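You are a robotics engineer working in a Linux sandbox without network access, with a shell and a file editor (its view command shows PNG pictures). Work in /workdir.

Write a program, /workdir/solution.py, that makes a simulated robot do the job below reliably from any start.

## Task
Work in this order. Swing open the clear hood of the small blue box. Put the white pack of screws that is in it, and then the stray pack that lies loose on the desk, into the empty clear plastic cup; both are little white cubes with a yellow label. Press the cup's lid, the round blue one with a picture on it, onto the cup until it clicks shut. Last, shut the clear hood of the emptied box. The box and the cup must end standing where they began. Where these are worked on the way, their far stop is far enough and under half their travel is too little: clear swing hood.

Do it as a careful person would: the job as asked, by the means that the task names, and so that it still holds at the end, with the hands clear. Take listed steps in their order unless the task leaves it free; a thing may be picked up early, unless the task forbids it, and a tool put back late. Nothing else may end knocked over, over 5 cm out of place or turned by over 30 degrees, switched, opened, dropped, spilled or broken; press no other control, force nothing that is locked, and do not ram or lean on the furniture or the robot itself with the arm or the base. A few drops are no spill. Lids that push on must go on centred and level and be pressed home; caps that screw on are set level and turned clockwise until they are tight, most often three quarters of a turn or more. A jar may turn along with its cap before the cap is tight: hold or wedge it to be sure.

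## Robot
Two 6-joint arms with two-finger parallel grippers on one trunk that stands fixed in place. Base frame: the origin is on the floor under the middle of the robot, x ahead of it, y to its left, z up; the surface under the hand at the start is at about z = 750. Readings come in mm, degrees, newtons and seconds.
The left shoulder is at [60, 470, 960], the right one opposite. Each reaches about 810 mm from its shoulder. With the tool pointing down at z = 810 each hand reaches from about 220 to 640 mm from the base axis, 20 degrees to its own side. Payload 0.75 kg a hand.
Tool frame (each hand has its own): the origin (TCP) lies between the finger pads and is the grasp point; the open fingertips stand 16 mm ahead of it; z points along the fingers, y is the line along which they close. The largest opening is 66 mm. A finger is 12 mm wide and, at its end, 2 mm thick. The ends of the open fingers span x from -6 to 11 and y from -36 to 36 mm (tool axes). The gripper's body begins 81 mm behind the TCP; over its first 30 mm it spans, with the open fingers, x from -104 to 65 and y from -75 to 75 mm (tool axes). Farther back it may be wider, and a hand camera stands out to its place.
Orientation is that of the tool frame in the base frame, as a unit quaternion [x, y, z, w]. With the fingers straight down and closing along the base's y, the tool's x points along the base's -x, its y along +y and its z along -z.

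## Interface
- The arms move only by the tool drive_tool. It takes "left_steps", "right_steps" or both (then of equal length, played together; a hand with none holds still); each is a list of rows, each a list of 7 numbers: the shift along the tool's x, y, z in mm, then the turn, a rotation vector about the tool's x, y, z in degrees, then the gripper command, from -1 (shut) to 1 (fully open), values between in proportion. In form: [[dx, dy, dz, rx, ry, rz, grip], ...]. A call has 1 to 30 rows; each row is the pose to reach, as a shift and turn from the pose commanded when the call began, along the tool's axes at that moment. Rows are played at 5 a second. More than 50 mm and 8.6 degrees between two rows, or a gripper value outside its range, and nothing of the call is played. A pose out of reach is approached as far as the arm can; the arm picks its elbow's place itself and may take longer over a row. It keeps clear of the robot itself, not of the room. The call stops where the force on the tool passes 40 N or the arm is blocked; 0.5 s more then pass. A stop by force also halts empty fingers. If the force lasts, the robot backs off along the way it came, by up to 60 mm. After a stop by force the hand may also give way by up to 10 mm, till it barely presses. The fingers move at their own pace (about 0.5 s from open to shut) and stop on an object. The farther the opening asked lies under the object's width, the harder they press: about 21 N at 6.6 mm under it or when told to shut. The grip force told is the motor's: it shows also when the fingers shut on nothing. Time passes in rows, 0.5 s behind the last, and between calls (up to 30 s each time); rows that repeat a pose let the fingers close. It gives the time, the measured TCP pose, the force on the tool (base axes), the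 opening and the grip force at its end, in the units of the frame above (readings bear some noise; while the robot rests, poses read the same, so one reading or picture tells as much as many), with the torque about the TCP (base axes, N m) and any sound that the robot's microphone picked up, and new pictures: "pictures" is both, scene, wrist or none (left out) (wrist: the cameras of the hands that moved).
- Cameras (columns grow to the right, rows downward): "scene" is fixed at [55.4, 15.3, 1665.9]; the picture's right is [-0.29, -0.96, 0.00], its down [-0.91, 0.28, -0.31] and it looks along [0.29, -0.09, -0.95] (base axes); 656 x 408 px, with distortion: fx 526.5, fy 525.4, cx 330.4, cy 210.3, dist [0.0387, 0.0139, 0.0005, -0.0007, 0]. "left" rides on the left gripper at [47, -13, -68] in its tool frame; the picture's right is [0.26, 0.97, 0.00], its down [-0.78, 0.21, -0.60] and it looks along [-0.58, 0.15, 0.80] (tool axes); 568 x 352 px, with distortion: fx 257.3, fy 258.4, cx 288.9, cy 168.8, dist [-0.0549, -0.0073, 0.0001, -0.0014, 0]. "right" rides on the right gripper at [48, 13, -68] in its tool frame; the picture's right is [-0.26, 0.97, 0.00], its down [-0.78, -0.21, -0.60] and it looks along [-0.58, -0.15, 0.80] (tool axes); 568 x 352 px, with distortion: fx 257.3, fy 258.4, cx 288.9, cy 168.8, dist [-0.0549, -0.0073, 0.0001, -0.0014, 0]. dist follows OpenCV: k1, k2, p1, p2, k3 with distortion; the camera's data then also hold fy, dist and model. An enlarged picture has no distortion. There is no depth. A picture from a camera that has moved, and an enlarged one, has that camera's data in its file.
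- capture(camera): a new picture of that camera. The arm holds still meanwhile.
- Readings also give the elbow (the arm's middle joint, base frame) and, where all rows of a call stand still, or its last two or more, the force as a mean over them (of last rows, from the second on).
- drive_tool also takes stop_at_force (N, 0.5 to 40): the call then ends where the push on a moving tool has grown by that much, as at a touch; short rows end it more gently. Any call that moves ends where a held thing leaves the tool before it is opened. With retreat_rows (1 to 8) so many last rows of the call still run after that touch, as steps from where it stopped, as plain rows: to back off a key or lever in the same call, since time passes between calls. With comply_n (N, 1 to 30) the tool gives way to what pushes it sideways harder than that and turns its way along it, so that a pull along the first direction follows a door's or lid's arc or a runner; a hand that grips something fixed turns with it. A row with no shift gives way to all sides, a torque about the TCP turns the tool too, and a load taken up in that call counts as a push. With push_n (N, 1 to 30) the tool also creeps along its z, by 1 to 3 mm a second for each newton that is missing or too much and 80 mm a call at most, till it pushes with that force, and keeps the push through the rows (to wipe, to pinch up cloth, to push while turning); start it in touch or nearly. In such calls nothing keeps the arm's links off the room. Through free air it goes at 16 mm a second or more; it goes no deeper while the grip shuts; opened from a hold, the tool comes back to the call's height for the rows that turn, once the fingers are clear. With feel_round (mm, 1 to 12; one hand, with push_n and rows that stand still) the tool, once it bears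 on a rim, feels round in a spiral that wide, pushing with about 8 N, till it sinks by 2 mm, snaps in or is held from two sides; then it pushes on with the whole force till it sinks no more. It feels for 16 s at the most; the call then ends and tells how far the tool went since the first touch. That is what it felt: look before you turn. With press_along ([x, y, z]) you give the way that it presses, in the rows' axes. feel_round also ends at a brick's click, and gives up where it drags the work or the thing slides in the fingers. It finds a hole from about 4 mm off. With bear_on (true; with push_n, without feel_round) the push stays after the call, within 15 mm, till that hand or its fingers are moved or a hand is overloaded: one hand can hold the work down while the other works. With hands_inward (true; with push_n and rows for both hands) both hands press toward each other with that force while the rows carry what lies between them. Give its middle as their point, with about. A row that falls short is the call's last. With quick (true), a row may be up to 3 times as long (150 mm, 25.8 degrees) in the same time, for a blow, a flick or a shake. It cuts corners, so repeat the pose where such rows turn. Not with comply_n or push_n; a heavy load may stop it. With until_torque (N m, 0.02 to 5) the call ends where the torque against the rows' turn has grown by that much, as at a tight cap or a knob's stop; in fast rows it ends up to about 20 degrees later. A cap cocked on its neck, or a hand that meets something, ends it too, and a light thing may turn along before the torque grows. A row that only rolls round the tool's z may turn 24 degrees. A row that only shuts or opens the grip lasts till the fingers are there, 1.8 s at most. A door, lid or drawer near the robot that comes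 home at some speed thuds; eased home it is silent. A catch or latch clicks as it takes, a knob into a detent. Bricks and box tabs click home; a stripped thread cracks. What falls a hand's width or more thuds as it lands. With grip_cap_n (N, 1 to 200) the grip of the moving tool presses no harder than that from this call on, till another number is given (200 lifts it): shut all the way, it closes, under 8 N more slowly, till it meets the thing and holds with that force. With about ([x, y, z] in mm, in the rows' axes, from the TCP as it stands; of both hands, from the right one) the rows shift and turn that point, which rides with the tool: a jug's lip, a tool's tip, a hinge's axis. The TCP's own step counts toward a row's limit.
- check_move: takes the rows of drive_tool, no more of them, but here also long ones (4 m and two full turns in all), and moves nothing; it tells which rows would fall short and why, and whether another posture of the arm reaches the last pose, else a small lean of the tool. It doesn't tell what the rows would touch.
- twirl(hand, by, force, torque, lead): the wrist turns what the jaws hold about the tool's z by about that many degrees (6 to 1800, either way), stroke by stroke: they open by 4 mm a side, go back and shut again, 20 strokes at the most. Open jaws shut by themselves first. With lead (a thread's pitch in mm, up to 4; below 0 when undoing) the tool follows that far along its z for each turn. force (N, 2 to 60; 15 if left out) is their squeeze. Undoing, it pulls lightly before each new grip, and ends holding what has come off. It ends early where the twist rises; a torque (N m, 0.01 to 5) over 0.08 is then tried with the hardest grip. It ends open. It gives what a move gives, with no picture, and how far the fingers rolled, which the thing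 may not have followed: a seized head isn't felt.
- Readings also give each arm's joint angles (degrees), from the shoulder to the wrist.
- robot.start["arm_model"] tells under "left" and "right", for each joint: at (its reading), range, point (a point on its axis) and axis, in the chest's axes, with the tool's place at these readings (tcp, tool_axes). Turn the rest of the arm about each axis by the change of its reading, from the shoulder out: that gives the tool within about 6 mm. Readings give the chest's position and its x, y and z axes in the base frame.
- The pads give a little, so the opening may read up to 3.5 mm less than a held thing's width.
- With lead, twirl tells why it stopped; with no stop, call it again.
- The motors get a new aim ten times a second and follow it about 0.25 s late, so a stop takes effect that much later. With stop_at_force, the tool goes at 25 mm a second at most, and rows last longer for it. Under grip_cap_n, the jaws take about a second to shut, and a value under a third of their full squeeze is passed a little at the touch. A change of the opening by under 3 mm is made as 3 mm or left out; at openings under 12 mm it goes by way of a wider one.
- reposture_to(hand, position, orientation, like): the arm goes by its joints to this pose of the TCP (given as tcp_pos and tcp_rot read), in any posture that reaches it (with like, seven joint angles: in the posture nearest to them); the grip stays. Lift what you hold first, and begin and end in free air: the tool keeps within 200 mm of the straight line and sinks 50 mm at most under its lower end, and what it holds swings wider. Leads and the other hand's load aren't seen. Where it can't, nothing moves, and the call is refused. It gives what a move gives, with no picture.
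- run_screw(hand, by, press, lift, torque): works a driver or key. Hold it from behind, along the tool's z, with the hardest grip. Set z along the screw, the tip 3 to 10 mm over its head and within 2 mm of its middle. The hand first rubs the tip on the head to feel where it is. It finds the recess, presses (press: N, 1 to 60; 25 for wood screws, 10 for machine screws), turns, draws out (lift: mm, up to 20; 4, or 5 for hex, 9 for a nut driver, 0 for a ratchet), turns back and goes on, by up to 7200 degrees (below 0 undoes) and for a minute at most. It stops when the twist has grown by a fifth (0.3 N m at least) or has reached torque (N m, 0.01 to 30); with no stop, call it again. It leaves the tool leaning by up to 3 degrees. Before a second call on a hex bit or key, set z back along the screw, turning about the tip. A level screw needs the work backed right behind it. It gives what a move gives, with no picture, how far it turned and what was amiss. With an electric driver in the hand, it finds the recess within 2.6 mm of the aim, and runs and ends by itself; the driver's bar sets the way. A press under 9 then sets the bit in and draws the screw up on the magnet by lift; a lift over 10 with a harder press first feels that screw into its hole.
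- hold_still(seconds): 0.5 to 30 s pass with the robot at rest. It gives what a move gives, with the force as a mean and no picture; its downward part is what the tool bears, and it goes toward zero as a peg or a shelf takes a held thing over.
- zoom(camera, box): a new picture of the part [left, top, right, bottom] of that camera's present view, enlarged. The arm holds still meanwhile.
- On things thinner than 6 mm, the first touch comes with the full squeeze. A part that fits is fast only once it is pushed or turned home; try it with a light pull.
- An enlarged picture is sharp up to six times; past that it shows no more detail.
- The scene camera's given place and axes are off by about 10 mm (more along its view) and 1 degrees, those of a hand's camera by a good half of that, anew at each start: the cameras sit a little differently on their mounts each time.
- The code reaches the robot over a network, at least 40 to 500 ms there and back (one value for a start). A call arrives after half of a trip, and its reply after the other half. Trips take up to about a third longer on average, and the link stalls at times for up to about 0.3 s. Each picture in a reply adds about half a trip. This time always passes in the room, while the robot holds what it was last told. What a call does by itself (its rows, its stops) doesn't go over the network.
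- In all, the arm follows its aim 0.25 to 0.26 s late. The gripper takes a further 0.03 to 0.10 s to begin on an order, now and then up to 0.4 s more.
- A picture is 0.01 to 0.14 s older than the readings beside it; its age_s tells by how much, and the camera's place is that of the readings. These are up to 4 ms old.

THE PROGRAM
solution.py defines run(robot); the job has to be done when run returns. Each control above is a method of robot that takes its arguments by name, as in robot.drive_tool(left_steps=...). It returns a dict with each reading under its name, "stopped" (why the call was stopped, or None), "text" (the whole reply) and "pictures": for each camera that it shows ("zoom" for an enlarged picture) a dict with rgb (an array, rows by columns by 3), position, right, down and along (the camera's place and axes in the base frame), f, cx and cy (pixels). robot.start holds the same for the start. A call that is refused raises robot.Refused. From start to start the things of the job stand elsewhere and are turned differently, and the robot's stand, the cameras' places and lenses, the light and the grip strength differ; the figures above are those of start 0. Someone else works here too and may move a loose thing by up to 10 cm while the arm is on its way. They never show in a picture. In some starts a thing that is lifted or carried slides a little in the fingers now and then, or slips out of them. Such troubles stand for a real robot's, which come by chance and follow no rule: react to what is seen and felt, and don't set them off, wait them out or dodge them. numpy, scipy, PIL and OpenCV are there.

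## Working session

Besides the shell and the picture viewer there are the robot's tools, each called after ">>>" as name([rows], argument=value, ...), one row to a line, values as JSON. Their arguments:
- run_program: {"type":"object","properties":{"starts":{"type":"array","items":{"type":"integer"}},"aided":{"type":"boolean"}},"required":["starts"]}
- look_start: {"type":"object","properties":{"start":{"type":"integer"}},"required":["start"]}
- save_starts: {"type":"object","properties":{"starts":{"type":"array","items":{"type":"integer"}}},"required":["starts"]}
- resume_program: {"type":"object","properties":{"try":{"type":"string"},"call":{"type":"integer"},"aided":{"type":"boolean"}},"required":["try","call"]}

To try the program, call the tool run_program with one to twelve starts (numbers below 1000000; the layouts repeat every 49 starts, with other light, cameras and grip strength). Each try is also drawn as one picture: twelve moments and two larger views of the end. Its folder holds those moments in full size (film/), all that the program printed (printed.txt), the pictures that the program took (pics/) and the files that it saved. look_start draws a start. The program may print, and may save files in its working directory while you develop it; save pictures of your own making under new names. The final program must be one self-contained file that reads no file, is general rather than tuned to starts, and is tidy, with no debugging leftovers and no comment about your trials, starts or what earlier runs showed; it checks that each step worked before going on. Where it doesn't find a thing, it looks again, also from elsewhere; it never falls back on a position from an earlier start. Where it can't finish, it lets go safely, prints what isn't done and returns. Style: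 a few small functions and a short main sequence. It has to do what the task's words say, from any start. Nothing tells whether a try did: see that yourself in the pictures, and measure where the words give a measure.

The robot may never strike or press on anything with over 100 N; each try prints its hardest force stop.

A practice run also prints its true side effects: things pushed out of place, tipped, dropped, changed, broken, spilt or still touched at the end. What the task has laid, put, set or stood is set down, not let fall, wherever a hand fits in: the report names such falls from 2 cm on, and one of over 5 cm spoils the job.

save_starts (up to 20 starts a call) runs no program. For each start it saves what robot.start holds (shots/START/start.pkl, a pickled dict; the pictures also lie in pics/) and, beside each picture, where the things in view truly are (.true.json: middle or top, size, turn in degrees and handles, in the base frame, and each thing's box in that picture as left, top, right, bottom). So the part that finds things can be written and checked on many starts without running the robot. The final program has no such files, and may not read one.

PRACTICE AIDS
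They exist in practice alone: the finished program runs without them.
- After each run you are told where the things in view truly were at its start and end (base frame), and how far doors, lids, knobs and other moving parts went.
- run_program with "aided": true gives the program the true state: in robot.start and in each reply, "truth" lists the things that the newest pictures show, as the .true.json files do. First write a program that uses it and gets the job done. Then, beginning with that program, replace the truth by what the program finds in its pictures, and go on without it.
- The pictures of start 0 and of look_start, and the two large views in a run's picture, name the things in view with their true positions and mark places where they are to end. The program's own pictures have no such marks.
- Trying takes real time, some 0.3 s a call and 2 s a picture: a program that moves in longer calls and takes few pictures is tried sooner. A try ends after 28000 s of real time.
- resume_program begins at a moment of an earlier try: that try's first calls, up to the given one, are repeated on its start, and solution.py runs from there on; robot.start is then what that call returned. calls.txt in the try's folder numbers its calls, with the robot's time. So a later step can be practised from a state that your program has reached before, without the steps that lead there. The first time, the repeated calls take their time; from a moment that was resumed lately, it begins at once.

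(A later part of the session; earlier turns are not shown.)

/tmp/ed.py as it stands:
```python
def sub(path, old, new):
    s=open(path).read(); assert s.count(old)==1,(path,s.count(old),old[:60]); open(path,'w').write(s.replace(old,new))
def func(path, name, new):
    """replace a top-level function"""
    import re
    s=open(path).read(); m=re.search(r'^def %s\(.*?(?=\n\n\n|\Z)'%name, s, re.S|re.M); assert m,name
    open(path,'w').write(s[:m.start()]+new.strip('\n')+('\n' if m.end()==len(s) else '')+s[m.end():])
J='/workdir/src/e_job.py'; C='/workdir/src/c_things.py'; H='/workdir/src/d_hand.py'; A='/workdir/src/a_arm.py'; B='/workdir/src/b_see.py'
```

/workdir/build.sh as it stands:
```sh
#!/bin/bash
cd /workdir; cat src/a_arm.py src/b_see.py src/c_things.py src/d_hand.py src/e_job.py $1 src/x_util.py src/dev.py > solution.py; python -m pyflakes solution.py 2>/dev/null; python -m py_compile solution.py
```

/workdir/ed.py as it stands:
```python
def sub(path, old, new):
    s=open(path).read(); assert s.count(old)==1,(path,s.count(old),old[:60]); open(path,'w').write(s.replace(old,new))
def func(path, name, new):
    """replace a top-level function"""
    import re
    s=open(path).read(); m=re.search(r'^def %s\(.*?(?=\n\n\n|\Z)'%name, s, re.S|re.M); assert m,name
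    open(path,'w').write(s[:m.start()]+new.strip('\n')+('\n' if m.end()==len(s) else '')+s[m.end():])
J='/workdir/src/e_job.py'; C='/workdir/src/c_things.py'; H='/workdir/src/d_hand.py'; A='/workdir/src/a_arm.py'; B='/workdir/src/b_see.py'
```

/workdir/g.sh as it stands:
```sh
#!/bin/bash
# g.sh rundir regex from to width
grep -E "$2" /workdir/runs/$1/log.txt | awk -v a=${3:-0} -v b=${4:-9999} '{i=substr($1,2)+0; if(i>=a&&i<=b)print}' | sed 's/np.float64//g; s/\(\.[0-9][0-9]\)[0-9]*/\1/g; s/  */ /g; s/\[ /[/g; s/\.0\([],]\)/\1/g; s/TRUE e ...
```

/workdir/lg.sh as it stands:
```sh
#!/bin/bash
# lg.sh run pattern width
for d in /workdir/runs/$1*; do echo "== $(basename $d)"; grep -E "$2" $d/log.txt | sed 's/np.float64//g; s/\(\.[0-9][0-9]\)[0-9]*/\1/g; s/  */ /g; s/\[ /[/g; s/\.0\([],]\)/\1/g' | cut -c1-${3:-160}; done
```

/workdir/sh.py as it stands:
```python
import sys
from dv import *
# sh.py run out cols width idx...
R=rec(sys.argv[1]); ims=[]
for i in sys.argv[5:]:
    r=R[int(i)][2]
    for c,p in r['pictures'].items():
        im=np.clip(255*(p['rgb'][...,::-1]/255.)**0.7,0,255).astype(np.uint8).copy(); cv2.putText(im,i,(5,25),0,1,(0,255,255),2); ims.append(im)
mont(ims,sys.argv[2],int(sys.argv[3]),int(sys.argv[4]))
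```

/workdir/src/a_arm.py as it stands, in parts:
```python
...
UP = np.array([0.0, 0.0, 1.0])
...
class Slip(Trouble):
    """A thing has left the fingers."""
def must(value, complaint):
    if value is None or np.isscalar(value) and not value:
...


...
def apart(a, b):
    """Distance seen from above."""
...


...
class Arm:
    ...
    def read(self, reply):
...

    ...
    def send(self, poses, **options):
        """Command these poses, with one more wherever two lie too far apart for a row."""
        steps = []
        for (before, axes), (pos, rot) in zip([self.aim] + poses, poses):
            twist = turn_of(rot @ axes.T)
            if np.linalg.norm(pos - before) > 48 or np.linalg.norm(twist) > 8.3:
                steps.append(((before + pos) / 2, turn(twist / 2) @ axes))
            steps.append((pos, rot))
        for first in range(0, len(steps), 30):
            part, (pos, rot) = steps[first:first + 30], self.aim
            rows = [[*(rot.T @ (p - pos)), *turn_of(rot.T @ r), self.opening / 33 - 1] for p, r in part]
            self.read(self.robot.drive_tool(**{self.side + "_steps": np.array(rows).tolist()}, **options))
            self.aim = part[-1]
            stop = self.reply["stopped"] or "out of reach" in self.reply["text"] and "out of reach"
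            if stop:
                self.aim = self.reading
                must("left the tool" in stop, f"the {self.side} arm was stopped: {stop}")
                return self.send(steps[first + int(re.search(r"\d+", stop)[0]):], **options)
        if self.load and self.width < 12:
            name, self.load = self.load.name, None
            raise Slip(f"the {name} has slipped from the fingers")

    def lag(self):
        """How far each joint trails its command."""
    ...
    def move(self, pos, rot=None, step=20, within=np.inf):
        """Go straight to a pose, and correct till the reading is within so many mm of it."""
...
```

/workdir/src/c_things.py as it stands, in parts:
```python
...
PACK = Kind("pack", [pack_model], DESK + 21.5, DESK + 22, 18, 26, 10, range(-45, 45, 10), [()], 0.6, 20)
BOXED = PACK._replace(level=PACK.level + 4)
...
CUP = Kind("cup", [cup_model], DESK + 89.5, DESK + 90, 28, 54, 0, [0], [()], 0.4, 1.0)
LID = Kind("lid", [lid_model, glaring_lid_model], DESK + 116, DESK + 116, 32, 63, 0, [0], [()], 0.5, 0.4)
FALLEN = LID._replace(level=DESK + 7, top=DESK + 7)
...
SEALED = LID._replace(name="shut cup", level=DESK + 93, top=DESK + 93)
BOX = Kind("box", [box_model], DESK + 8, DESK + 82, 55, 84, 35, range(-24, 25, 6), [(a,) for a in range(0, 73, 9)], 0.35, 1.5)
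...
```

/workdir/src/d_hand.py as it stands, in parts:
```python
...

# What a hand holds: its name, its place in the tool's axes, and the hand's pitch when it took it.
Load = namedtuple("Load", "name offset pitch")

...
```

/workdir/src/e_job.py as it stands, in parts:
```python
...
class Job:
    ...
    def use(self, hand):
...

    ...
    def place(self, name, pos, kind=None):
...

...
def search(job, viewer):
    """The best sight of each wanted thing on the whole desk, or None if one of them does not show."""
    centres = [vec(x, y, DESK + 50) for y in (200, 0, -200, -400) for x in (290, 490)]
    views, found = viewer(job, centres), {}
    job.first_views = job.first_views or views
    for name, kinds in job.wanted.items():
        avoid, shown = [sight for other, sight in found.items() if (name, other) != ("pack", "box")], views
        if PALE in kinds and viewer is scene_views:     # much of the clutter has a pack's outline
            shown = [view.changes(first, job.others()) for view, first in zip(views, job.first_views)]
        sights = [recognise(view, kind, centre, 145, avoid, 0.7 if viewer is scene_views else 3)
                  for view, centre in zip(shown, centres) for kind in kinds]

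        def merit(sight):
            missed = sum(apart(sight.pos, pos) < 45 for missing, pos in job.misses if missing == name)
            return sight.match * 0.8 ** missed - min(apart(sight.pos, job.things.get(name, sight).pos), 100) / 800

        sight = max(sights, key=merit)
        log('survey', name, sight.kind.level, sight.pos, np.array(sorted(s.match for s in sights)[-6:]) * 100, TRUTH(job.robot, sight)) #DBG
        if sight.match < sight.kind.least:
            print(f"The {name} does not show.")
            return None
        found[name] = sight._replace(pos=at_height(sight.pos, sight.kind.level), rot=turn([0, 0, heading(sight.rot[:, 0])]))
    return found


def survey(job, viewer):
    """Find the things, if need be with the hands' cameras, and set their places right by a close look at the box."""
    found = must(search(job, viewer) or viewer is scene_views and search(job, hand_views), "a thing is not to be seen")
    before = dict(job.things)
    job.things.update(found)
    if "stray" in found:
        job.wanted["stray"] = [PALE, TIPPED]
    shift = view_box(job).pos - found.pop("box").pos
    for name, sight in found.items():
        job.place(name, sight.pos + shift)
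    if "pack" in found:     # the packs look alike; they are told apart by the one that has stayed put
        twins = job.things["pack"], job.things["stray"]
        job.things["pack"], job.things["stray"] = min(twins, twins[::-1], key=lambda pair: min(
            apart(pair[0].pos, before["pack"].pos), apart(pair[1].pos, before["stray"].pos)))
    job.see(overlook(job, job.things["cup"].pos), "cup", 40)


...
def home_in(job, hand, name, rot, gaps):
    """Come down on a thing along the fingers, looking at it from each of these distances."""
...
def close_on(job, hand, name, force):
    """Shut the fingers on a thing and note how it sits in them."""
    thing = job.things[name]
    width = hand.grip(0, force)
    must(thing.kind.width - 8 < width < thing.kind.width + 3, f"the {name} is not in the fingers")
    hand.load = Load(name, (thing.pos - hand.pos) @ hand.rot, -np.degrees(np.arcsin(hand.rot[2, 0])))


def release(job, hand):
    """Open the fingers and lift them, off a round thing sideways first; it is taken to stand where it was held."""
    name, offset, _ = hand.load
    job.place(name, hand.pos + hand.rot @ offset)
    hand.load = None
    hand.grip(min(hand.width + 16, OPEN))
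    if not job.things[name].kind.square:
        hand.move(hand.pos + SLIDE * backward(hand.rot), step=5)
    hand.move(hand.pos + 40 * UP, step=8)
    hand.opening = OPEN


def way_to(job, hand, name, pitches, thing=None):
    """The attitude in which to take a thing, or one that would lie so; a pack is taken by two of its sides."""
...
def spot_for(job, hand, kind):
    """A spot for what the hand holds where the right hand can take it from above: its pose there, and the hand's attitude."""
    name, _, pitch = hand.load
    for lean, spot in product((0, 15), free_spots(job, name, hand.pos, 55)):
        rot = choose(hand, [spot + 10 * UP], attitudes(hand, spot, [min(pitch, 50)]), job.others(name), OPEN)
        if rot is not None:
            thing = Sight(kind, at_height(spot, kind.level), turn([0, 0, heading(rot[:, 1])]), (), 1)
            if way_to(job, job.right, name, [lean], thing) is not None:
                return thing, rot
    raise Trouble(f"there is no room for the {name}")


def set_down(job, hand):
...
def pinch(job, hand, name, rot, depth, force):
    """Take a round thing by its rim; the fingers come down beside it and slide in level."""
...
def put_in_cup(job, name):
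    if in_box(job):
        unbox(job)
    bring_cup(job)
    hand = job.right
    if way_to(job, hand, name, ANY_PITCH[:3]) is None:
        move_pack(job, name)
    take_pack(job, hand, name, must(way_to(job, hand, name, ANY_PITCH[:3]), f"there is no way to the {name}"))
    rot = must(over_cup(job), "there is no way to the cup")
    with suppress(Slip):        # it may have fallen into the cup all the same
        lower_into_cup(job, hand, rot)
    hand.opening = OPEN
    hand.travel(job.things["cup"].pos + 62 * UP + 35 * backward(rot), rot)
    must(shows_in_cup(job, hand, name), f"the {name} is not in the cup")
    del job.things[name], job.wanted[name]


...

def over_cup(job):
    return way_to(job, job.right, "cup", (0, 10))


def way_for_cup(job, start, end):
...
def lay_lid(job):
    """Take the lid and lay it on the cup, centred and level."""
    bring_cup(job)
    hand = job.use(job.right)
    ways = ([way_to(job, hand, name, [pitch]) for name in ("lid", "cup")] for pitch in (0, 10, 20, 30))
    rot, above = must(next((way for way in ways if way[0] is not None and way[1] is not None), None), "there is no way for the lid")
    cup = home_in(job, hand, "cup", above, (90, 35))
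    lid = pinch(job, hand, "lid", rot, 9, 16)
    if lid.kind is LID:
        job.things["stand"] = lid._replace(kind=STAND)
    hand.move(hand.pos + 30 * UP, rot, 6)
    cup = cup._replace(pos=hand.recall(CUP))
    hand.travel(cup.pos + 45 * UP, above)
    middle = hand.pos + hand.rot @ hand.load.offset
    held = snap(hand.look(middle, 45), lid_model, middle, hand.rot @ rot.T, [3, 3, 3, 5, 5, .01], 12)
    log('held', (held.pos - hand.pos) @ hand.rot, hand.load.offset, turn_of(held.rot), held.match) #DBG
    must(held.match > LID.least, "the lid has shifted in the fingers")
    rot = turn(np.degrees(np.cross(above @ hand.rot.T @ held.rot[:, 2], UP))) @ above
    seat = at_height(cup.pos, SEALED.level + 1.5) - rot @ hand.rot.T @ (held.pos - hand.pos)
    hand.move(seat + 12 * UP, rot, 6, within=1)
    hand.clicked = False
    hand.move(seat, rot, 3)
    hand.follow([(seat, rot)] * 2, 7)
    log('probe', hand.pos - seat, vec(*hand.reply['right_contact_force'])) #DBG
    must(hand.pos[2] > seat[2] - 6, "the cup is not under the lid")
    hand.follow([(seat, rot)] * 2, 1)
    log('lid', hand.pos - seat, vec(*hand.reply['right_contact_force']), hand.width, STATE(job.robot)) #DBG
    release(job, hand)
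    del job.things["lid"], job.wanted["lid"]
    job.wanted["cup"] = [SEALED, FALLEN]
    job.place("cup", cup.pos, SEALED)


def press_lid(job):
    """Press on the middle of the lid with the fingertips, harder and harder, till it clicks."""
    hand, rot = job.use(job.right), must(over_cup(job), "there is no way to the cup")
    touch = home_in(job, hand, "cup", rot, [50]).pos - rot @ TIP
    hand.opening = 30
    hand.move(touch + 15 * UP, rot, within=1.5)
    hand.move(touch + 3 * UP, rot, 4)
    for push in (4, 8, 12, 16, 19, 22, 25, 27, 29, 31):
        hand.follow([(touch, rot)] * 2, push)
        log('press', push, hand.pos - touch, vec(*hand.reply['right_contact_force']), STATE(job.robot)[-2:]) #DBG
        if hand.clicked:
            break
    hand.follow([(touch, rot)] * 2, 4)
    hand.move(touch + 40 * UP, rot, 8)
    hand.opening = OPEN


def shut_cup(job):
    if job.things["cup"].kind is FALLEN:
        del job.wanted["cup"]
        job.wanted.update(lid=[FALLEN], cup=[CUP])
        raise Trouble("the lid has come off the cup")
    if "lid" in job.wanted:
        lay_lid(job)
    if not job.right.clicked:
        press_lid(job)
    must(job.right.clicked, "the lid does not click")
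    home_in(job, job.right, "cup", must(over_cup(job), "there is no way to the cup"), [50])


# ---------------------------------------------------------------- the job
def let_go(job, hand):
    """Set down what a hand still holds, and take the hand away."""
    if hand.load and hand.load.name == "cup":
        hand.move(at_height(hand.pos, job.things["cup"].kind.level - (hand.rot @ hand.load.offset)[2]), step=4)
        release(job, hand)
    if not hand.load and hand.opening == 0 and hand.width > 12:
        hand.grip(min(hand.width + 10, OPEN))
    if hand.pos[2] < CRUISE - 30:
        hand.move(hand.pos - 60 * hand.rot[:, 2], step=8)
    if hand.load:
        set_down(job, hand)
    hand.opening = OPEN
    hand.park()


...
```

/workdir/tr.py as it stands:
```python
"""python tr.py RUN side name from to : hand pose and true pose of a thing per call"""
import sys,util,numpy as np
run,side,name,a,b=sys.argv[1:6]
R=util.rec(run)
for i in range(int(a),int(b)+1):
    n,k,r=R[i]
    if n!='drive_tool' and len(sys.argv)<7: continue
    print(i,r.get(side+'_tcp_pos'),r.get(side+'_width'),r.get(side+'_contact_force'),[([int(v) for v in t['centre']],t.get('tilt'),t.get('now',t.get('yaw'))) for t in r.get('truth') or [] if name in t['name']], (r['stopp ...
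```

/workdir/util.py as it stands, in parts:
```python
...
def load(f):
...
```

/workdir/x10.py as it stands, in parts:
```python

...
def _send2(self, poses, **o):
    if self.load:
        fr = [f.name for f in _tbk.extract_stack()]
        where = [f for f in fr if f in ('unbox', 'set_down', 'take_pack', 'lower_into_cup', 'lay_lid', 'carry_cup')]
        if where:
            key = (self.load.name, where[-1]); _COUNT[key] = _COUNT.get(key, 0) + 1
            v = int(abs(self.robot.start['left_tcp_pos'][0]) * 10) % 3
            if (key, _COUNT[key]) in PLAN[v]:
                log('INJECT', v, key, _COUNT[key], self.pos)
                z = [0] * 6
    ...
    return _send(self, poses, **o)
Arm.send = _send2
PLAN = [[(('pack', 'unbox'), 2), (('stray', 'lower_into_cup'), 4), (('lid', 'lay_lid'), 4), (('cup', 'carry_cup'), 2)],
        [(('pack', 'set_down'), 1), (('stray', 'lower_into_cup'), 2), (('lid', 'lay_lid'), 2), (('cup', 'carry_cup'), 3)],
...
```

```bash
cd /workdir; ./lg.sh 035 "INJECT|TROUBLE|SOUND" 260; python tr.py 035_start11 right "water cup" 36 52
```

```text
== 035_start10
[139] TROUBLE the pack is not where it was [('hood', 72, [449, 23, 788]), ('screws', [363, 56, 761], 0), ('cup', [295, -117, 795], 0), ('screws', [284, -200, 761], 0), ('lid', [430, -300, 863], 0)]
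[204] INJECT 2 ('pack', 'lower_into_cup') 5 [300.4 -117.3 895.5]
[205] SOUND heard: thud
[220] INJECT 2 ('stray', 'lower_into_cup') 1 [286.4 -196.8 827.4]
[225] TROUBLE the stray is not in the cup [('hood', 72, [449, 23, 788]), ('screws', [296, -118, 781], 7), ('cup', [295, -118, 795], 0), ('screws', [274, -192, 761], 0), ('lid', [430, -300, 863], 0)]
[298] INJECT 2 ('lid', 'lay_lid') 5 [297.5 -120.2 883.5]
[300] TROUBLE the lid has slipped from the fingers [('hood', 72, [449, 23, 788]), ('screws', [296, -119, 781], 7), ('cup', [295, -119, 795], 0), ('screws', [295, -121, 803], 7), ('lid', [295, -128, 842], 8)]
[362] TROUBLE there is no way for the cup [('hood', 72, [449, 23, 788]), ('screws', [296, -119, 781], 7), ('cup', [295, -119, 795], 0), ('screws', [295, -121, 803], 7), ('lid', [295, -128, 842], 8)]
[423] TROUBLE there is no way for the cup [('hood', 72, [449, 23, 788]), ('screws', [296, -119, 781], 7), ('cup', [295, -119, 795], 0), ('screws', [295, -121, 803], 7), ('lid', [295, -128, 842], 8)]
[475] TROUBLE there is no way for the lid [('hood', 72, [449, 23, 788]), ('screws', [296, -119, 781], 7), ('cup', [295, -119, 795], 0), ('screws', [295, -121, 803], 7), ('lid', [295, -128, 842], 8)]
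[536] TROUBLE there is no way for the lid [('hood', 72, [449, 23, 788]), ('screws', [296, -119, 781], 7), ('cup', [295, -119, 795], 0), ('screws', [295, -121, 803], 7), ('lid', [295, -128, 842], 8)]
[588] TROUBLE there is no way for the lid [('hood', 72, [449, 23, 788]), ('screws', [296, -119, 781], 7), ('cup', [295, -119, 795], 0), ('screws', [295, -121, 803], 7), ('lid', [295, -128, 842], 8)]
== 035_start11
[40] INJECT 0 ('cup', 'carry_cup') 2 [293.5 50.1 849.3]
[42] TROUBLE the cup has slipped from the fingers [('hood', -0, [472, 75, 788]), ('screws', [467, 75, 765], 0), ('cup', [350, -59, 802], 23), ('screws', [318, -281, 761], 0), ('lid', [430, -250, 863], 0)]
[104] TROUBLE the cup is not where it was [('hood', -0, [472, 75, 788]), ('screws', [467, 75, 765], 0), ('cup', [337, -102, 774], 85), ('screws', [318, -281, 761], 0), ('lid', [430, -250, 863], 0)]
[165] TROUBLE the cup is not where it was [('hood', -0, [472, 75, 788]), ('screws', [467, 75, 765], 0), ('cup', [337, -102, 774], 85), ('screws', [318, -281, 761], 0), ('lid', [430, -250, 863], 0)]
[217] TROUBLE the cup is not where it was [('hood', -0, [472, 75, 788]), ('screws', [467, 75, 765], 0), ('cup', [337, -102, 774], 85), ('screws', [318, -281, 761], 0), ('lid', [430, -250, 863], 0)]
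[277] TROUBLE the cup is not where it was [('hood', -0, [472, 75, 788]), ('screws', [467, 75, 765], 0), ('cup', [337, -102, 774], 85), ('screws', [318, -281, 761], 0), ('lid', [430, -250, 863], 0)]
[312] TROUBLE a thing is not to be seen [('hood', -0, [472, 75, 788]), ('screws', [467, 75, 765], 0), ('cup', [337, -102, 774], 85), ('screws', [318, -281, 761], 0), ('lid', [430, -250, 863], 0)]
== 035_start39
[43] INJECT 1 ('cup', 'carry_cup') 3 [300.2 -25.3 858.1]
[45] TROUBLE the cup has slipped from the fingers [('hood', -0, [472, 125, 788]), ('screws', [467, 125, 765], 0), ('cup', [292, -18, 795], 0), ('screws', [217, -288, 761], 0), ('lid', [430, -200, 863], 0)]
[133] INJECT 1 ('pack', 'set_down') 1 [375.1 120.4 877.5]
[134] SOUND heard: thud
[135] TROUBLE the pack has slipped from the fingers [('hood', 71.9, [459, 127, 788]), ('screws', [298, 94, 761], 0), ('cup', [292, -18, 795], 0), ('screws', [217, -288, 761], 0), ('lid', [430, -200, 863], 0)]
[230] INJECT 1 ('stray', 'lower_into_cup') 2 [227.6 -291.9 930.6]
[231] SOUND heard: thud
[235] TROUBLE the stray is not in the cup [('hood', 71.9, [459, 127, 788]), ('screws', [292, -18, 783], 5), ('cup', [291, -19, 795], 0), ('screws', [218, -255, 763], 90), ('lid', [430, -200, 863], 0)]
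[304] INJECT 1 ('lid', 'lay_lid') 2 [431.6 -210.1 900.3]
[306] TROUBLE the lid has slipped from the fingers [('hood', 71.9, [459, 127, 788]), ('screws', [291, -18, 782], 5), ('cup', [291, -19, 795], 0), ('screws', [291, -17, 806], 91), ('lid', [429, -196, 863], 0)]
[369] SOUND heard: snap
[407] SOUND heard: click
36 [286.8, 37.1, 850.4] 65.9 [2.0, 5.2, 5.7] [([303, 45, 795], 0, 68.0)] 
38 [297.2, 56.8, 848.9] 65.9 [-12.2, -25.1, -0.3] [([303, 45, 795], 0, 68.0)] 
39 [299.4, 56.5, 845.6] 53.2 [7.4, 16.7, 5.7] [([303, 45, 795], 0, 67.0)] 
40 [299.3, 56.1, 853.1] 53.0 [-2.2, -4.5, -8.1] [([302, 44, 802], 0, 67.0)] 
41 [299.5, 57.6, 860.0] 37.2 [-9.4, -22.1, -2.5] [([307, 46, 797], 6, 60.0)] stopped in row 7 (right hand): the held thing left
42 [321.6, -51.8, 851.1] 4.2 [10.1, 17.5, -3.0] [([350, -59, 802], 23, 33.0)] 
43 [322.3, -52.3, 900.0] 4.2 [0.4, 0.3, -9.2] [([350, -59, 851], 21, 33.0)] 
44 [322.7, -53.1, 923.0] 65.9 [0.7, -1.0, -7.0] [([337, -102, 774], 85, -11.0)] 
45 [218.5, -217.0, 1014.3] 65.9 [6.0, 11.5, 3.4] [([337, -102, 774], 85, -11.0)] 
46 [282.8, -601.4, 1044.1] 65.9 [10.5, -4.5, 5.5] [([337, -102, 774], 85, -11.0)] 
47 [283.0, -602.9, 1041.0] 65.9 [-5.8, 4.6, -3.7] [([337, -102, 774], 85, -11.0)] 
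```

```bash
cd /workdir; cat slides.py; python slides.py 02 03 2>&1 | cut -c1-220 | tail -50
```

```text
import sys,glob,pickle,numpy as np
from scipy.spatial.transform import Rotation as Ro
n0=0
for f in sorted(sum((glob.glob(f'/workdir/runs/{p}*/rec.pkl') for p in sys.argv[1:]),[])):
    R=pickle.load(open(f,'rb')); out=[]
    for s in ('left','right'):
        prev=None
        for i,(n,k,r) in enumerate(R):
            if n!='drive_tool' or not r.get('truth') or s+'_steps' not in k: continue
            if k[s+'_steps'][0][6]>-.99 or r[s+'_width']<15: prev=None; continue
            p=np.array(r[s+'_tcp_pos']); M=Ro.from_quat(r[s+'_tcp_rot']).as_matrix()
            nm='screws' if r[s+'_width']<35 else 'water cup' if r[s+'_width']<57 else 'cup lid'
            L=[t for t in r['truth'] if t['name'].endswith(nm)]
            if not L: continue
            t=min(L,key=lambda t:np.linalg.norm(t['centre']-p)); o=(t['centre']-p)@M
            if prev is not None and np.linalg.norm(o)<90 and abs(o[2]-prev[2])>2.5: out.append(f"{i} {s[0]} {nm} {(o-prev).round(0)} t{t['tilt']}")
            prev=o
    if out: print(f.split('/')[-2],*out[:4],sep=' | ')
    else: n0+=1
print(n0,'without')
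020_start13 | 57 l screws [-4.  5.  3.] t9
020_start2 | 113 l screws [2. 1. 4.] t19
020_start24 | 148 l screws [ -0.  -0. -11.] t7
020_start37 | 74 l screws [-0.  1. -3.] t4
021_start24 | 139 l screws [ -5.  -8. -12.] t26
021_start37 | 94 l screws [-1. -2. -4.] t24
023_start29 | 89 l screws [ 2. -8. -5.] t41 | 139 r screws [3. 0. 3.] t6 | 156 r screws [-0. -4.  4.] t13 | 194 r cup lid [-2. -0. -6.] t1
023_start46 | 120 l screws [ -8. -12.  -6.] t47 | 121 l screws [-1. 12. -3.] t10 | 171 r screws [ 0. -2. -5.] t1 | 215 r cup lid [ 0. -0.  3.] t1
026_start14 | 102 l screws [-6.  1.  5.] t27 | 128 r screws [ 2. -2.  3.] t14
026_start38 | 100 l screws [-3. -0. -3.] t10 | 187 r screws [ 0. -1. -3.] t0 | 205 r screws [ 2. -1.  3.] t1 | 234 r cup lid [2. 0. 5.] t1
030_start11 | 108 l screws [-10.   4.   7.] t32
030_start46 | 110 l screws [ -6. -13.  -7.] t56 | 111 l screws [-6.  7. -7.] t10 | 159 r screws [-1. -4. -3.] t0 | 176 r screws [-0.  1.  3.] t1
031_start1 | 114 l screws [5. 6. 8.] t30
031_start14 | 90 l screws [-6.  1.  4.] t26 | 112 r screws [-0. -2.  4.] t3
031_start15 | 125 l screws [ 1. -9. -8.] t40
031_start22 | 132 l screws [1. 4. 4.] t30 | 156 r screws [1. 0. 3.] t1
031_start27 | 108 l screws [-11.  10.  11.] t37 | 109 l screws [8. 2. 3.] t11
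032_start3 | 80 l screws [-4. -3. -3.] t38 | 81 l screws [-1.  3. -3.] t7
032_start36 | 221 r screws [ 5. -7.  4.] t19
032_start44 | 152 l screws [7. 4. 8.] t26 | 182 r screws [ -2.   0. -10.] t5 | 183 r screws [-4. -1. -5.] t17
032_start6 | 108 l screws [20. -1. -5.] t40
033_start17 | 84 l screws [-0.  1.  3.] t7
033_start21 | 90 l screws [-2. -4. -7.] t29
033_start30 | 95 l screws [ 6. -8. -5.] t27
033_start32 | 90 l screws [ 6. -6. -6.] t40
033_start35 | 90 l screws [-8.  4.  7.] t31
033_start44 | 111 l screws [8. 4. 8.] t29
033_start48 | 112 l screws [ 9. -3. -4.] t43
034_start1007 | 42 r screws [2. 5. 3.] t30
034_start3013 | 44 r screws [-5. -3.  3.] t27 | 47 r screws [ 2.  2. -6.] t11
035_start10 | 121 l screws [4. 3. 6.] t44 | 90 r water cup [ 0. -0. -4.] t1
22 without
```

```bash
cd /workdir; python - <<'E'
exec(open('ed.py').read())
sub(A,'''            if stop:
                self.aim = self.reading
                must("left the tool" in stop, f"the {self.side} arm was stopped: {stop}")
                return self.send(steps[first + int(re.search(r"\\d+", stop)[0]):], **options)
        if self.load and self.width < 12:
            name, self.load = self.load.name, None
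            raise Slip(f"the {name} has slipped from the fingers")
''','''            if stop:
                self.aim = self.reading
            if self.load and self.width < self.load.width - 8:
                name, self.load = self.load.name, None
                raise Slip(f"the {name} has slipped from the fingers")
            if stop:
                must("left the tool" in stop, f"the {self.side} arm was stopped: {stop}")
                return self.send(steps[first + int(re.search(r"\\d+", stop)[0]):], **options)
''')
sub(H,'''# What a hand holds: its name, its place in the tool's axes, and the hand's pitch when it took it.
Load = namedtuple("Load", "name offset pitch")''','''# What a hand holds: its name, its place in the tool's axes, its width, and the hand's pitch when it took it.
Load = namedtuple("Load", "name offset width pitch")''')
sub(J,"hand.load = Load(name, (thing.pos - hand.pos) @ hand.rot, -np","hand.load = Load(name, (thing.pos - hand.pos) @ hand.rot, width, -np")
sub(J,'''    name, offset, _ = hand.load
    job.place(name, hand.pos + hand.rot @ offset)''','''    name, offset = hand.load[:2]
    job.place(name, hand.pos + hand.rot @ offset)''')
sub(J,"    name, _, pitch = hand.load\n","    name, pitch = hand.load.name, hand.load.pitch\n")
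sub(J,'''    name, offset, _ = hand.load
    kind = job.things[name].kind
    thing, rot = spot_for(job, hand, PACK if kind is BOXED else FALLEN if kind is LID else kind)''','''    name, offset = hand.load[:2]
    kind = job.things[name].kind
    thing, rot = spot_for(job, hand, PACK if kind is BOXED else FALLEN if name == "lid" else kind)''')
sub(J,'''    for name, kinds in job.wanted.items():
        avoid, shown''','''    for name, kinds in job.wanted.items():
        if name in found:
            continue
        avoid, shown''')
sub(J,'''            return None
        found[name] =''','''            return None
        if sight.kind is LID and "stand" in job.things and apart(sight.pos, job.things["cup"].pos) < 40:
            name, sight = "cup", sight._replace(kind=SEALED)        # the lid lies on the cup and hides it
        found[name] =''')
sub(J,'''    del job.things["lid"], job.wanted["lid"]
    job.wanted["cup"] = [SEALED, FALLEN]
    job.place("cup", cup.pos, SEALED)
''','''    del job.things["lid"]
    job.place("cup", cup.pos, SEALED)


def take_lid_off(job):
    """Take a lid that lies badly on the cup and set it on the desk."""
    hand, rot = job.use(job.right), over_cup(job)
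    job.things["lid"] = job.things["cup"]
    job.place("cup", pinch(job, hand, "lid", rot, 9, 16).pos, CUP)
    hand.move(hand.pos + 30 * UP, rot, 6)
    set_down(job, hand)
''')
func(J,'shut_cup','''
def shut_cup(job):
    if "lid" in job.wanted:
        if job.things["cup"].kind is SEALED:
            take_lid_off(job)
        lay_lid(job)
        if not job.right.clicked:
            press_lid(job)
        must(job.right.clicked, "the lid does not click")
        del job.wanted["lid"]
        job.wanted["cup"] = [SEALED]
    home_in(job, job.right, "cup", over_cup(job), [50])
''')
func(J,'over_cup','''
def over_cup(job):
    return must(way_to(job, job.right, "cup", (0, 10)), "there is no way to the cup")
''')
sub(J,'rot = must(over_cup(job), "there is no way to the cup")\n    with','rot = over_cup(job)\n    with')
sub(J,'hand, rot = job.use(job.right), must(over_cup(job), "there is no way to the cup")','hand, rot = job.use(job.right), over_cup(job)')
sub(J,'''    if not hand.load and hand.opening == 0 and hand.width > 12:
''','''    if not hand.load and hand.opening == 0 and hand.width > 2:
''')
E
grep -n "clicked" src/*.py | grep -v old_
```

```text
src/a_arm.py:96:        self.opening, self.load, self.clicked = OPEN, None, False
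src/a_arm.py:104:        self.clicked |= bool(re.search("heard:.*(click|snap)", reply["text"]))
src/e_job.py:300:            if hand.clicked and leans is SHUTTING:
src/e_job.py:351:        job.left.clicked &= angle < 8
src/e_job.py:352:        if job.left.clicked and apart(job.things["box"].pos, job.homes["box"]) < 15:
src/e_job.py:555:    hand.clicked = False
src/e_job.py:586:        if hand.clicked:
src/e_job.py:598:        if not job.right.clicked:
src/e_job.py:600:        must(job.right.clicked, "the lid does not click")
```

```bash
cd /workdir; python - <<'E'
exec(open('ed.py').read())
func(J,'shut_cup','''
def shut_cup(job):
    hand = job.right
    if job.things["cup"].kind is SEALED and not hand.clicked:
        take_lid_off(job)
    if job.things["cup"].kind is CUP:
        lay_lid(job)
        if not hand.clicked:
            press_lid(job)
    must(hand.clicked, "the lid does not click")
    job.wanted = {"box": [BOX], "cup": [SEALED]}
    home_in(job, hand, "cup", over_cup(job), [50])
''')
sub(J,'''    hand.clicked = False
    hand.move(seat, rot, 3)''','''    hand.move(seat, rot, 3)''')
sub(J,'''    hand = job.use(job.right)
    ways =''','''    hand = job.use(job.right)
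    hand.clicked = False
    ways =''')
sub(J,'''    before = dict(job.things)
    job.things.update(found)
''','''    before = job.things
    job.things = {name: thing for name, thing in before.items() if name not in job.wanted} | found
''')
s=open('x10.py').read()
s=s[:s.index('PLAN = [')].replace("v = int(abs(self.robot.start['left_tcp_pos'][0]) * 10) % 3","v = int(abs(self.robot.start['left_tcp_pos'][0]) * 10) % 3")
s+='''PLAN = [[(('pack', 'unbox'), 2), (('stray', 'lower_into_cup'), 4), (('lid', 'lay_lid'), 4)],
        [(('pack', 'unbox'), 1), (('lid', 'lay_lid'), 3), (('cup', 'carry_cup'), 7)],
        [(('lid', 'lay_lid'), 5), (('cup', 'carry_cup'), 7)]]
'''
open('x10.py','w').write(s)
E
python -V; sed -i 's/"cup"\].pos,SEALED/&/' sim.py; ./build.sh x10.py; python sim.py 0 10 46
```

```text
Python 3.13.15
0 cup181r20 l:pack[-130.  -20.] cup113r0late cup107l0late Done. rows 1788 | 
10 cup34r0 l:pack[-130.   -0.] cup34r0back Done. rows 1488 | 
46 cup39r0 l:pack[-170. -360.] l:stray[ -50. -200.] cup38r0late Done. rows 1817 | elbow 41 put_in_cup/move_pack/take_pack; lid 7 sd/set_down/travel; stray 7 sd/set_down/travel
```

>>> run_program(starts=[11,39,10], aided=true)

```text
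start 11: the program ran to its end; ended at 897 s after 358 calls; force stops 0; side effects: none; picture: runs/036_start11/film.png
truly, at the start (base frame, mm): clear swing hood middle [468.0, 75.0, 803.0], turned to -0.0 degrees (shut 0.0, open 72.0); sealed pack of screws middle [467.0, 75.0, 765.0], turned -90.0 degrees; clear water cup middle [303.0, 45.0, 795.0], turned 68.0 degrees; sealed pack of screws middle [318.0, -281.0, 761.0], turned -119.0 degrees; blue cup lid middle [430.0, -250.0, 863.0], turned -90.0 degrees; blue bottle cap middle [538.0, 279.0, 1061.0], turned -50.0 degrees; white talc bottle middle [430.0, -250.0, 803.0], turned -90.0 degrees; large water bottle middle [538.0, 279.0, 907.0], turned -50.0 degrees; blue swing-hood box middle [479.0, 75.0, 772.0], turned -90.0 degrees; loudspeaker module middle [534.0, -168.0, 755.0], turned -87.0 degrees; white phone battery middle [583.0, -146.0, 755.0], turned -87.0 degrees; opened grey phone middle [597.0, -145.0, 753.0], turned -87.0 degrees; used tissue wad middle [596.0, -201.0, 753.0]; red precision screwdriver middle [609.0, -46.0, 754.0], turned -131.0 degrees; black main board middle [647.0, -142.0, 755.0], turned -87.0 degrees; steel wristwatch middle [732.0, 63.0, 899.0], turned -62.0 degrees
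truly, at the end (base frame, mm): clear swing hood middle [474.0, 76.0, 797.0], turned to 72.0 degrees (shut 0.0, open 72.0); sealed pack of screws middle [399.0, 62.0, 761.0], turned -61.0 degrees; clear water cup middle [327.0, -64.0, 795.0], turned 67.0 degrees; sealed pack of screws middle [318.0, -281.0, 761.0], turned -119.0 degrees; blue bottle cap middle [538.0, 279.0, 1061.0], turned -50.0 degrees; large water bottle middle [538.0, 279.0, 907.0], turned -50.0 degrees; black head mount plate middle [524.0, -494.0, 758.0], turned -86.0 degrees; short side strap middle [522.0, -459.0, 757.0]; light blue taped cable middle [536.0, -653.0, 713.0]; blue cup lid middle [430.0, -250.0, 863.0], turned -90.0 degrees; warmer switch middle [487.0, 714.0, 783.0], slid to -0.0 (shut 0.0, open 16.0)
truly, parts that move: clear swing hood turns from 0 (shut) to 72 (open) degrees: -0 at the start, -0 to 72 on the way, 72 at the end; warmer switch slides from 0 (shut) to 16 (open) mm: -0 at the start, -0 to -0 on the way, -0 at the end; watch bracelet end turns from 0 (shut) to 100 (open) degrees: -0 at the start, -0 to -0 on the way, -0 at the end; blue phone power key slides from 0 (shut) to 1 (open) mm: -0 at the start, -0 to -0 on the way, -0 at the end; black phone power key slides from 0 (shut) to 1 (open) mm: -0 at the start, -0 to -0 on the way, -0 at the end
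Trouble: the pack has slipped from the fingers
Trouble: the pack is not where it was
Trouble: the pack is not where it was
Trouble: the pack is not where it was
Trouble: the pack is not where it was
Trouble: the pack is not in the fingers
Not done: put the box's pack into the cup, put the stray pack into the cup, press the lid onto the cup, bring the cup back, shut the hood, leave the cup where it began

start 39: the program ran to its end; ended at 1292 s after 631 calls; force stops 0; side effects: none; picture: runs/036_start39/film.png
truly, at the start (base frame, mm): clear swing hood middle [468.0, 125.0, 803.0], turned to -0.0 degrees (shut 0.0, open 72.0); sealed pack of screws middle [467.0, 125.0, 765.0], turned -90.0 degrees; clear water cup middle [308.0, 59.0, 795.0], turned 45.0 degrees; sealed pack of screws middle [217.0, -288.0, 761.0], turned 121.0 degrees; blue cup lid middle [430.0, -200.0, 863.0], turned -90.0 degrees; white talc bottle middle [430.0, -200.0, 803.0], turned -90.0 degrees; loudspeaker module middle [534.0, -118.0, 755.0], turned -87.0 degrees; white phone battery middle [583.0, -96.0, 755.0], turned -87.0 degrees; blue swing-hood box middle [479.0, 125.0, 772.0], turned -90.0 degrees; used tissue wad middle [596.0, -151.0, 753.0]; opened grey phone middle [597.0, -95.0, 753.0], turned -87.0 degrees; large water bottle middle [538.0, 329.0, 907.0], turned -50.0 degrees; red precision screwdriver middle [609.0, 4.0, 754.0], turned -131.0 degrees; green main board middle [616.0, -250.0, 755.0], turned 112.0 degrees; black main board middle [646.0, -92.0, 755.0], turned -87.0 degrees; orange precision screwdriver middle [650.0, -190.0, 754.0], turned 108.0 degrees
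truly, at the end (base frame, mm): clear swing hood middle [477.0, 122.0, 797.0], turned to 72.0 degrees (shut 0.0, open 72.0); sealed pack of screws middle [303.0, -23.0, 781.0], turned 148.0 degrees; clear water cup middle [303.0, -24.0, 795.0], turned 43.0 degrees; sealed pack of screws middle [302.0, -22.0, 803.0], turned 138.0 degrees; large water bottle middle [538.0, 329.0, 907.0], turned -50.0 degrees; black head mount plate middle [524.0, -445.0, 758.0], turned -86.0 degrees; short side strap middle [522.0, -409.0, 757.0]; light blue taped cable middle [536.0, -603.0, 713.0]; black head strap middle [568.0, -447.0, 759.0]; blue cup lid middle [401.0, -275.0, 753.0], turned 43.0 degrees
truly, parts that move: clear swing hood turns from 0 (shut) to 72 (open) degrees: -0 at the start, -0 to 72 on the way, 72 at the end; watch bracelet end turns from 0 (shut) to 100 (open) degrees: -0 at the start, -0 to -0 on the way, -0 at the end
Trouble: the pack is not where it was
Trouble: the lid has slipped from the fingers
The lid does not show.
Trouble: the lid is not where it was
The lid does not show.
Trouble: the lid is not where it was
Trouble: the lid is not where it was
The lid does not show.
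Trouble: the lid is not where it was
Trouble: the lid is not where it was
Not done: press the lid onto the cup, bring the cup back, shut the hood, leave the cup where it began

start 10: the program ran to its end; ended at 847 s after 397 calls; force stops 0; side effects: none; picture: runs/036_start10/film.png
truly, at the start (base frame, mm): clear swing hood middle [468.0, 25.0, 803.0], turned to -0.0 degrees (shut 0.0, open 72.0); sealed pack of screws middle [467.0, 25.0, 765.0], turned -90.0 degrees; clear water cup middle [307.0, -84.0, 795.0], turned 75.0 degrees; sealed pack of screws middle [284.0, -200.0, 761.0], turned -172.0 degrees; blue cup lid middle [430.0, -300.0, 863.0], turned -90.0 degrees; blue bottle cap middle [538.0, 229.0, 1061.0], turned -50.0 degrees; white talc bottle middle [430.0, -300.0, 803.0], turned -90.0 degrees; large water bottle middle [538.0, 229.0, 907.0], turned -50.0 degrees; blue swing-hood box middle [479.0, 25.0, 772.0], turned -90.0 degrees; loudspeaker module middle [534.0, -218.0, 755.0], turned -87.0 degrees; white phone battery middle [583.0, -196.0, 755.0], turned -87.0 degrees; red precision screwdriver middle [609.0, -96.0, 754.0], turned -131.0 degrees; opened grey phone middle [597.0, -195.0, 753.0], turned -87.0 degrees; used tissue wad middle [596.0, -251.0, 753.0]; steel wristwatch middle [732.0, 13.0, 899.0], turned -62.0 degrees; small black screwdriver middle [654.0, -7.0, 753.0], turned 58.0 degrees
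truly, at the end (base frame, mm): clear swing hood middle [461.0, 30.0, 803.0], turned to -0.0 degrees (shut 0.0, open 72.0); clear water cup middle [309.0, -81.0, 795.0], turned 69.0 degrees; blue bottle cap middle [538.0, 229.0, 1061.0], turned -50.0 degrees; black head mount plate middle [524.0, -544.0, 758.0], turned -86.0 degrees; large water bottle middle [538.0, 229.0, 907.0], turned -50.0 degrees; short side strap middle [522.0, -509.0, 757.0]; white talc bottle cap middle [430.0, -300.0, 855.0], turned -90.0 degrees; black head strap middle [568.0, -546.0, 759.0]; white talc bottle middle [430.0, -300.0, 803.0], turned -90.0 degrees; light blue taped cable middle [536.0, -703.0, 713.0]
truly, parts that move: clear swing hood turns from 0 (shut) to 72 (open) degrees: -0 at the start, -0 to 72 on the way, -0 at the end; watch bracelet end turns from 0 (shut) to 100 (open) degrees: -0 at the start, -0 to -0 on the way, -0 at the end; warmer switch slides from 0 (shut) to 16 (open) mm: -0 at the start, -0 to -0 on the way, -0 at the end
Trouble: the lid has slipped from the fingers
The cup does not show.
Done.
```

```bash
cd /workdir; ./lg.sh 036 "INJECT|TROUBLE|SOUND" 240 | sed "s/('cup', \[[^)]*), //" | awk 'NR<4 || 1' | cut -c1-200; ./g.sh 036_start11 "survey pack|sight pack|pack in box|label|grip" 110 400 130
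```

```text
== 036_start10
[203] INJECT 2 ('lid', 'lay_lid') 5 [303.3 -111.8 886.6]
[205] TROUBLE the lid has slipped from the fingers [('hood', 72, [456, 26, 788]), ('screws', [300, -115, 781], 8), ('screws', [300, -114, 803], 8), ('lid', [302, -119, 842], 5)]
[324] SOUND heard: snap
[363] SOUND heard: click
== 036_start11
[109] INJECT 0 ('pack', 'unbox') 2 [398.4 76. 809.6]
[111] TROUBLE the pack has slipped from the fingers [('hood', 72, [460, 76, 788]), ('screws', [399, 62, 761], 0), ('screws', [318, -281, 761], 0), ('lid', [430, -250, 863], 0)]
[149] TROUBLE the pack is not where it was [('hood', 72, [460, 76, 788]), ('screws', [399, 62, 761], 0), ('screws', [318, -281, 761], 0), ('lid', [430, -250, 863], 0)]
[187] TROUBLE the pack is not where it was [('hood', 72, [460, 76, 788]), ('screws', [399, 62, 761], 0), ('screws', [318, -281, 761], 0), ('lid', [430, -250, 863], 0)]
[248] TROUBLE the pack is not where it was [('hood', 72, [460, 76, 788]), ('screws', [399, 62, 761], 0), ('screws', [318, -281, 761], 0)]
[286] TROUBLE the pack is not where it was [('hood', 72, [460, 76, 788]), ('screws', [399, 62, 761], 0), ('screws', [318, -281, 761], 0), ('lid', [430, -250, 863], 0)]
[353] TROUBLE the pack is not in the fingers [('hood', 72, [460, 76, 788]), ('screws', [399, 62, 761], 0), ('screws', [318, -281, 761], 0)]
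== 036_start39
[109] INJECT 1 ('pack', 'unbox') 1 [430.1 112.3 772.1]
[132] TROUBLE the pack is not where it was [('hood', 72, [464, 123, 788]), ('screws', [405, 154, 761], 0), ('screws', [217, -288, 761], 0), ('lid', [430, -200, 863], 0)]
[284] INJECT 1 ('lid', 'lay_lid') 3 [436.1 -211.5 929.9]
[286] TROUBLE the lid has slipped from the fingers [('hood', 72, [464, 123, 788]), ('screws', [303, -23, 781], 7), ('screws', [302, -22, 803], 7), ('lid', [401, -275, 753], 180)]
[356] TROUBLE the lid is not where it was [('hood', 72, [464, 123, 788]), ('screws', [303, -23, 781], 7), ('screws', [302, -22, 803], 7), ('lid', [401, -275, 753], 180)]
[428] TROUBLE the lid is not where it was [('hood', 72, [464, 123, 788]), ('screws', [303, -23, 781], 7), ('screws', [302, -22, 803], 7), ('lid', [401, -275, 753], 180)]
[491] TROUBLE the lid is not where it was [('hood', 72, [464, 123, 788]), ('screws', [303, -23, 781], 7), ('screws', [302, -22, 803], 7), ('lid', [401, -275, 753], 180)]
[563] TROUBLE the lid is not where it was [('hood', 72, [464, 123, 788]), ('screws', [303, -23, 781], 7), ('screws', [302, -22, 803], 7), ('lid', [401, -275, 753], 180)]
[626] TROUBLE the lid is not where it was [('hood', 72, [464, 123, 788]), ('screws', [303, -23, 781], 7), ('screws', [302, -22, 803], 7), ('lid', [401, -275, 753], 180)]
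[125] survey pack 771.5 [423.6 37.9 771.3] [49.9 50. 73.9 75.9 95.6 95.9] e [24.6 -24.1] 
[149] left sight pack [441.3 57.4 774.7] [-2. 6.4 -0.5] [] 0.51
[163] survey pack 771.5 [423.6 37.9 771.3] [49.3 50.1 73.7 75.4 95.5 96. ] e [24.6 -24.1] 
[187] left sight pack [441.5 57.9 774.7] [-2.3 6.8 -0.3] [] 0.49
[224] survey pack 775.5 [536.6 -531.5 774.6] [77.5 78.1 81.1 92.6 97.2 98.4] e [218.6 -250.5] 
[244] right sight pack [558. -496.6 775.3] [0. -1.2 4.3] [] 0.69
[246] right sight pack [557.3 -493.8 776.3] [2.1 0. 5.4] [] 0.76
[248] right sight pack [546. -492.7 774.4] [0.9 0.1 -11.6] [] 0.59
[262] survey pack 771.5 [423.6 37.9 771.3] [50.5 50.5 73.9 75.2 95.7 95.8] e [24.6 -24.1] 
[286] left sight pack [441.4 57.7 774.8] [-2.2 6.7 -0.3] [] 0.51
[323] survey pack 775.5 [579. -286.3 775. ] [79.5 79.8 83.8 88. 96.3 98.4] e [261. -5.3] 
[343] right sight pack [592.3 -284. 777.2] [-2.1 1.7 -67.6] [] 0.72
[345] right sight pack [588.8 -285.6 776.5] [2.3 -3.1 22.6] [] 0.7
[347] right sight pack [588.8 -282. 778.9] [4. -2.3 -67.7] [] 0.65
[353] right grip 0 16 -> 0.0 14.2
```

```bash
cd /workdir; ./g.sh 036_start11 "survey|sight|->" 125 149 130;  python sh.py 036_start11 v/a.png 3 480 146 148 149
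```

```text
[125] survey box 758.0 [483.7 52.7 756.7] [9.4 12.6 16.2 31. 33.4 58. ] e [23.7 -23.3] 72.0
[125] survey lid 866.0 [451.8 -265.2 865.2] [22.6 22.7 47.3 48.6 80.2 80.3] e [21.8 -15.2] 
[125] survey cup 839.5 [351.2 -83.4 839. ] [24.3 29.1 29.4 37.6 74.3 75.2] e [24.2 -19.4] 
[125] survey stray 771.5 [344. -297.6 772.1] [75.9 76.2 95.6 95.9 98.1 98.5] e [26. -16.6] 
[125] survey pack 771.5 [423.6 37.9 771.3] [49.9 50. 73.9 75.9 95.6 95.9] e [24.6 -24.1] 
[129] left sight box [472.7 76.2 758.4] [0.3 0.7 0.7] [72.7] 0.62
[129] -> [472.9 76.2 758. ] off [-0. 0.2 -0.2 -0.6 -2.8 0.6] e [12.9 0.2] 72.0
[131] left sight box [472.4 76.2 758.4] [0.3 0.6 0.5] [72.9] 0.59
[131] -> [472.3 76.1 758. ] off [-0. 0.2 -0.3 -0.6 -2.8 0.7] e [12.3 0.1] 72.0
[139] right sight cup [316. -60.1 841. ] [0.6 -0.3 -0. ] [] 0.69
[139] -> [315.3 -63.5 839.5] off [0.1 -0.1 0.8 0.4 1.8 1.1] e [-11.7 0.5] 
[146] left sight box [473.3 74.9 757.5] [-1. -0.7 0.6] [70.7] 0.51
[146] -> [472.6 75. 758. ] off [0. 0.2 -0.3 -0.5 -2.7 0.7] e [12.6 -1. ] 72.0
[148] left sight box [472.4 75.7 757.1] [-1.1 -0.7 0.3] [71.6] 0.66
[148] -> [472.2 76.4 758. ] off [0. 0.2 -0.3 -0.5 -2.6 0.7] e [12.2 0.4] 72.0
[149] left sight pack [441.3 57.4 774.7] [-2. 6.4 -0.5] [] 0.51
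```

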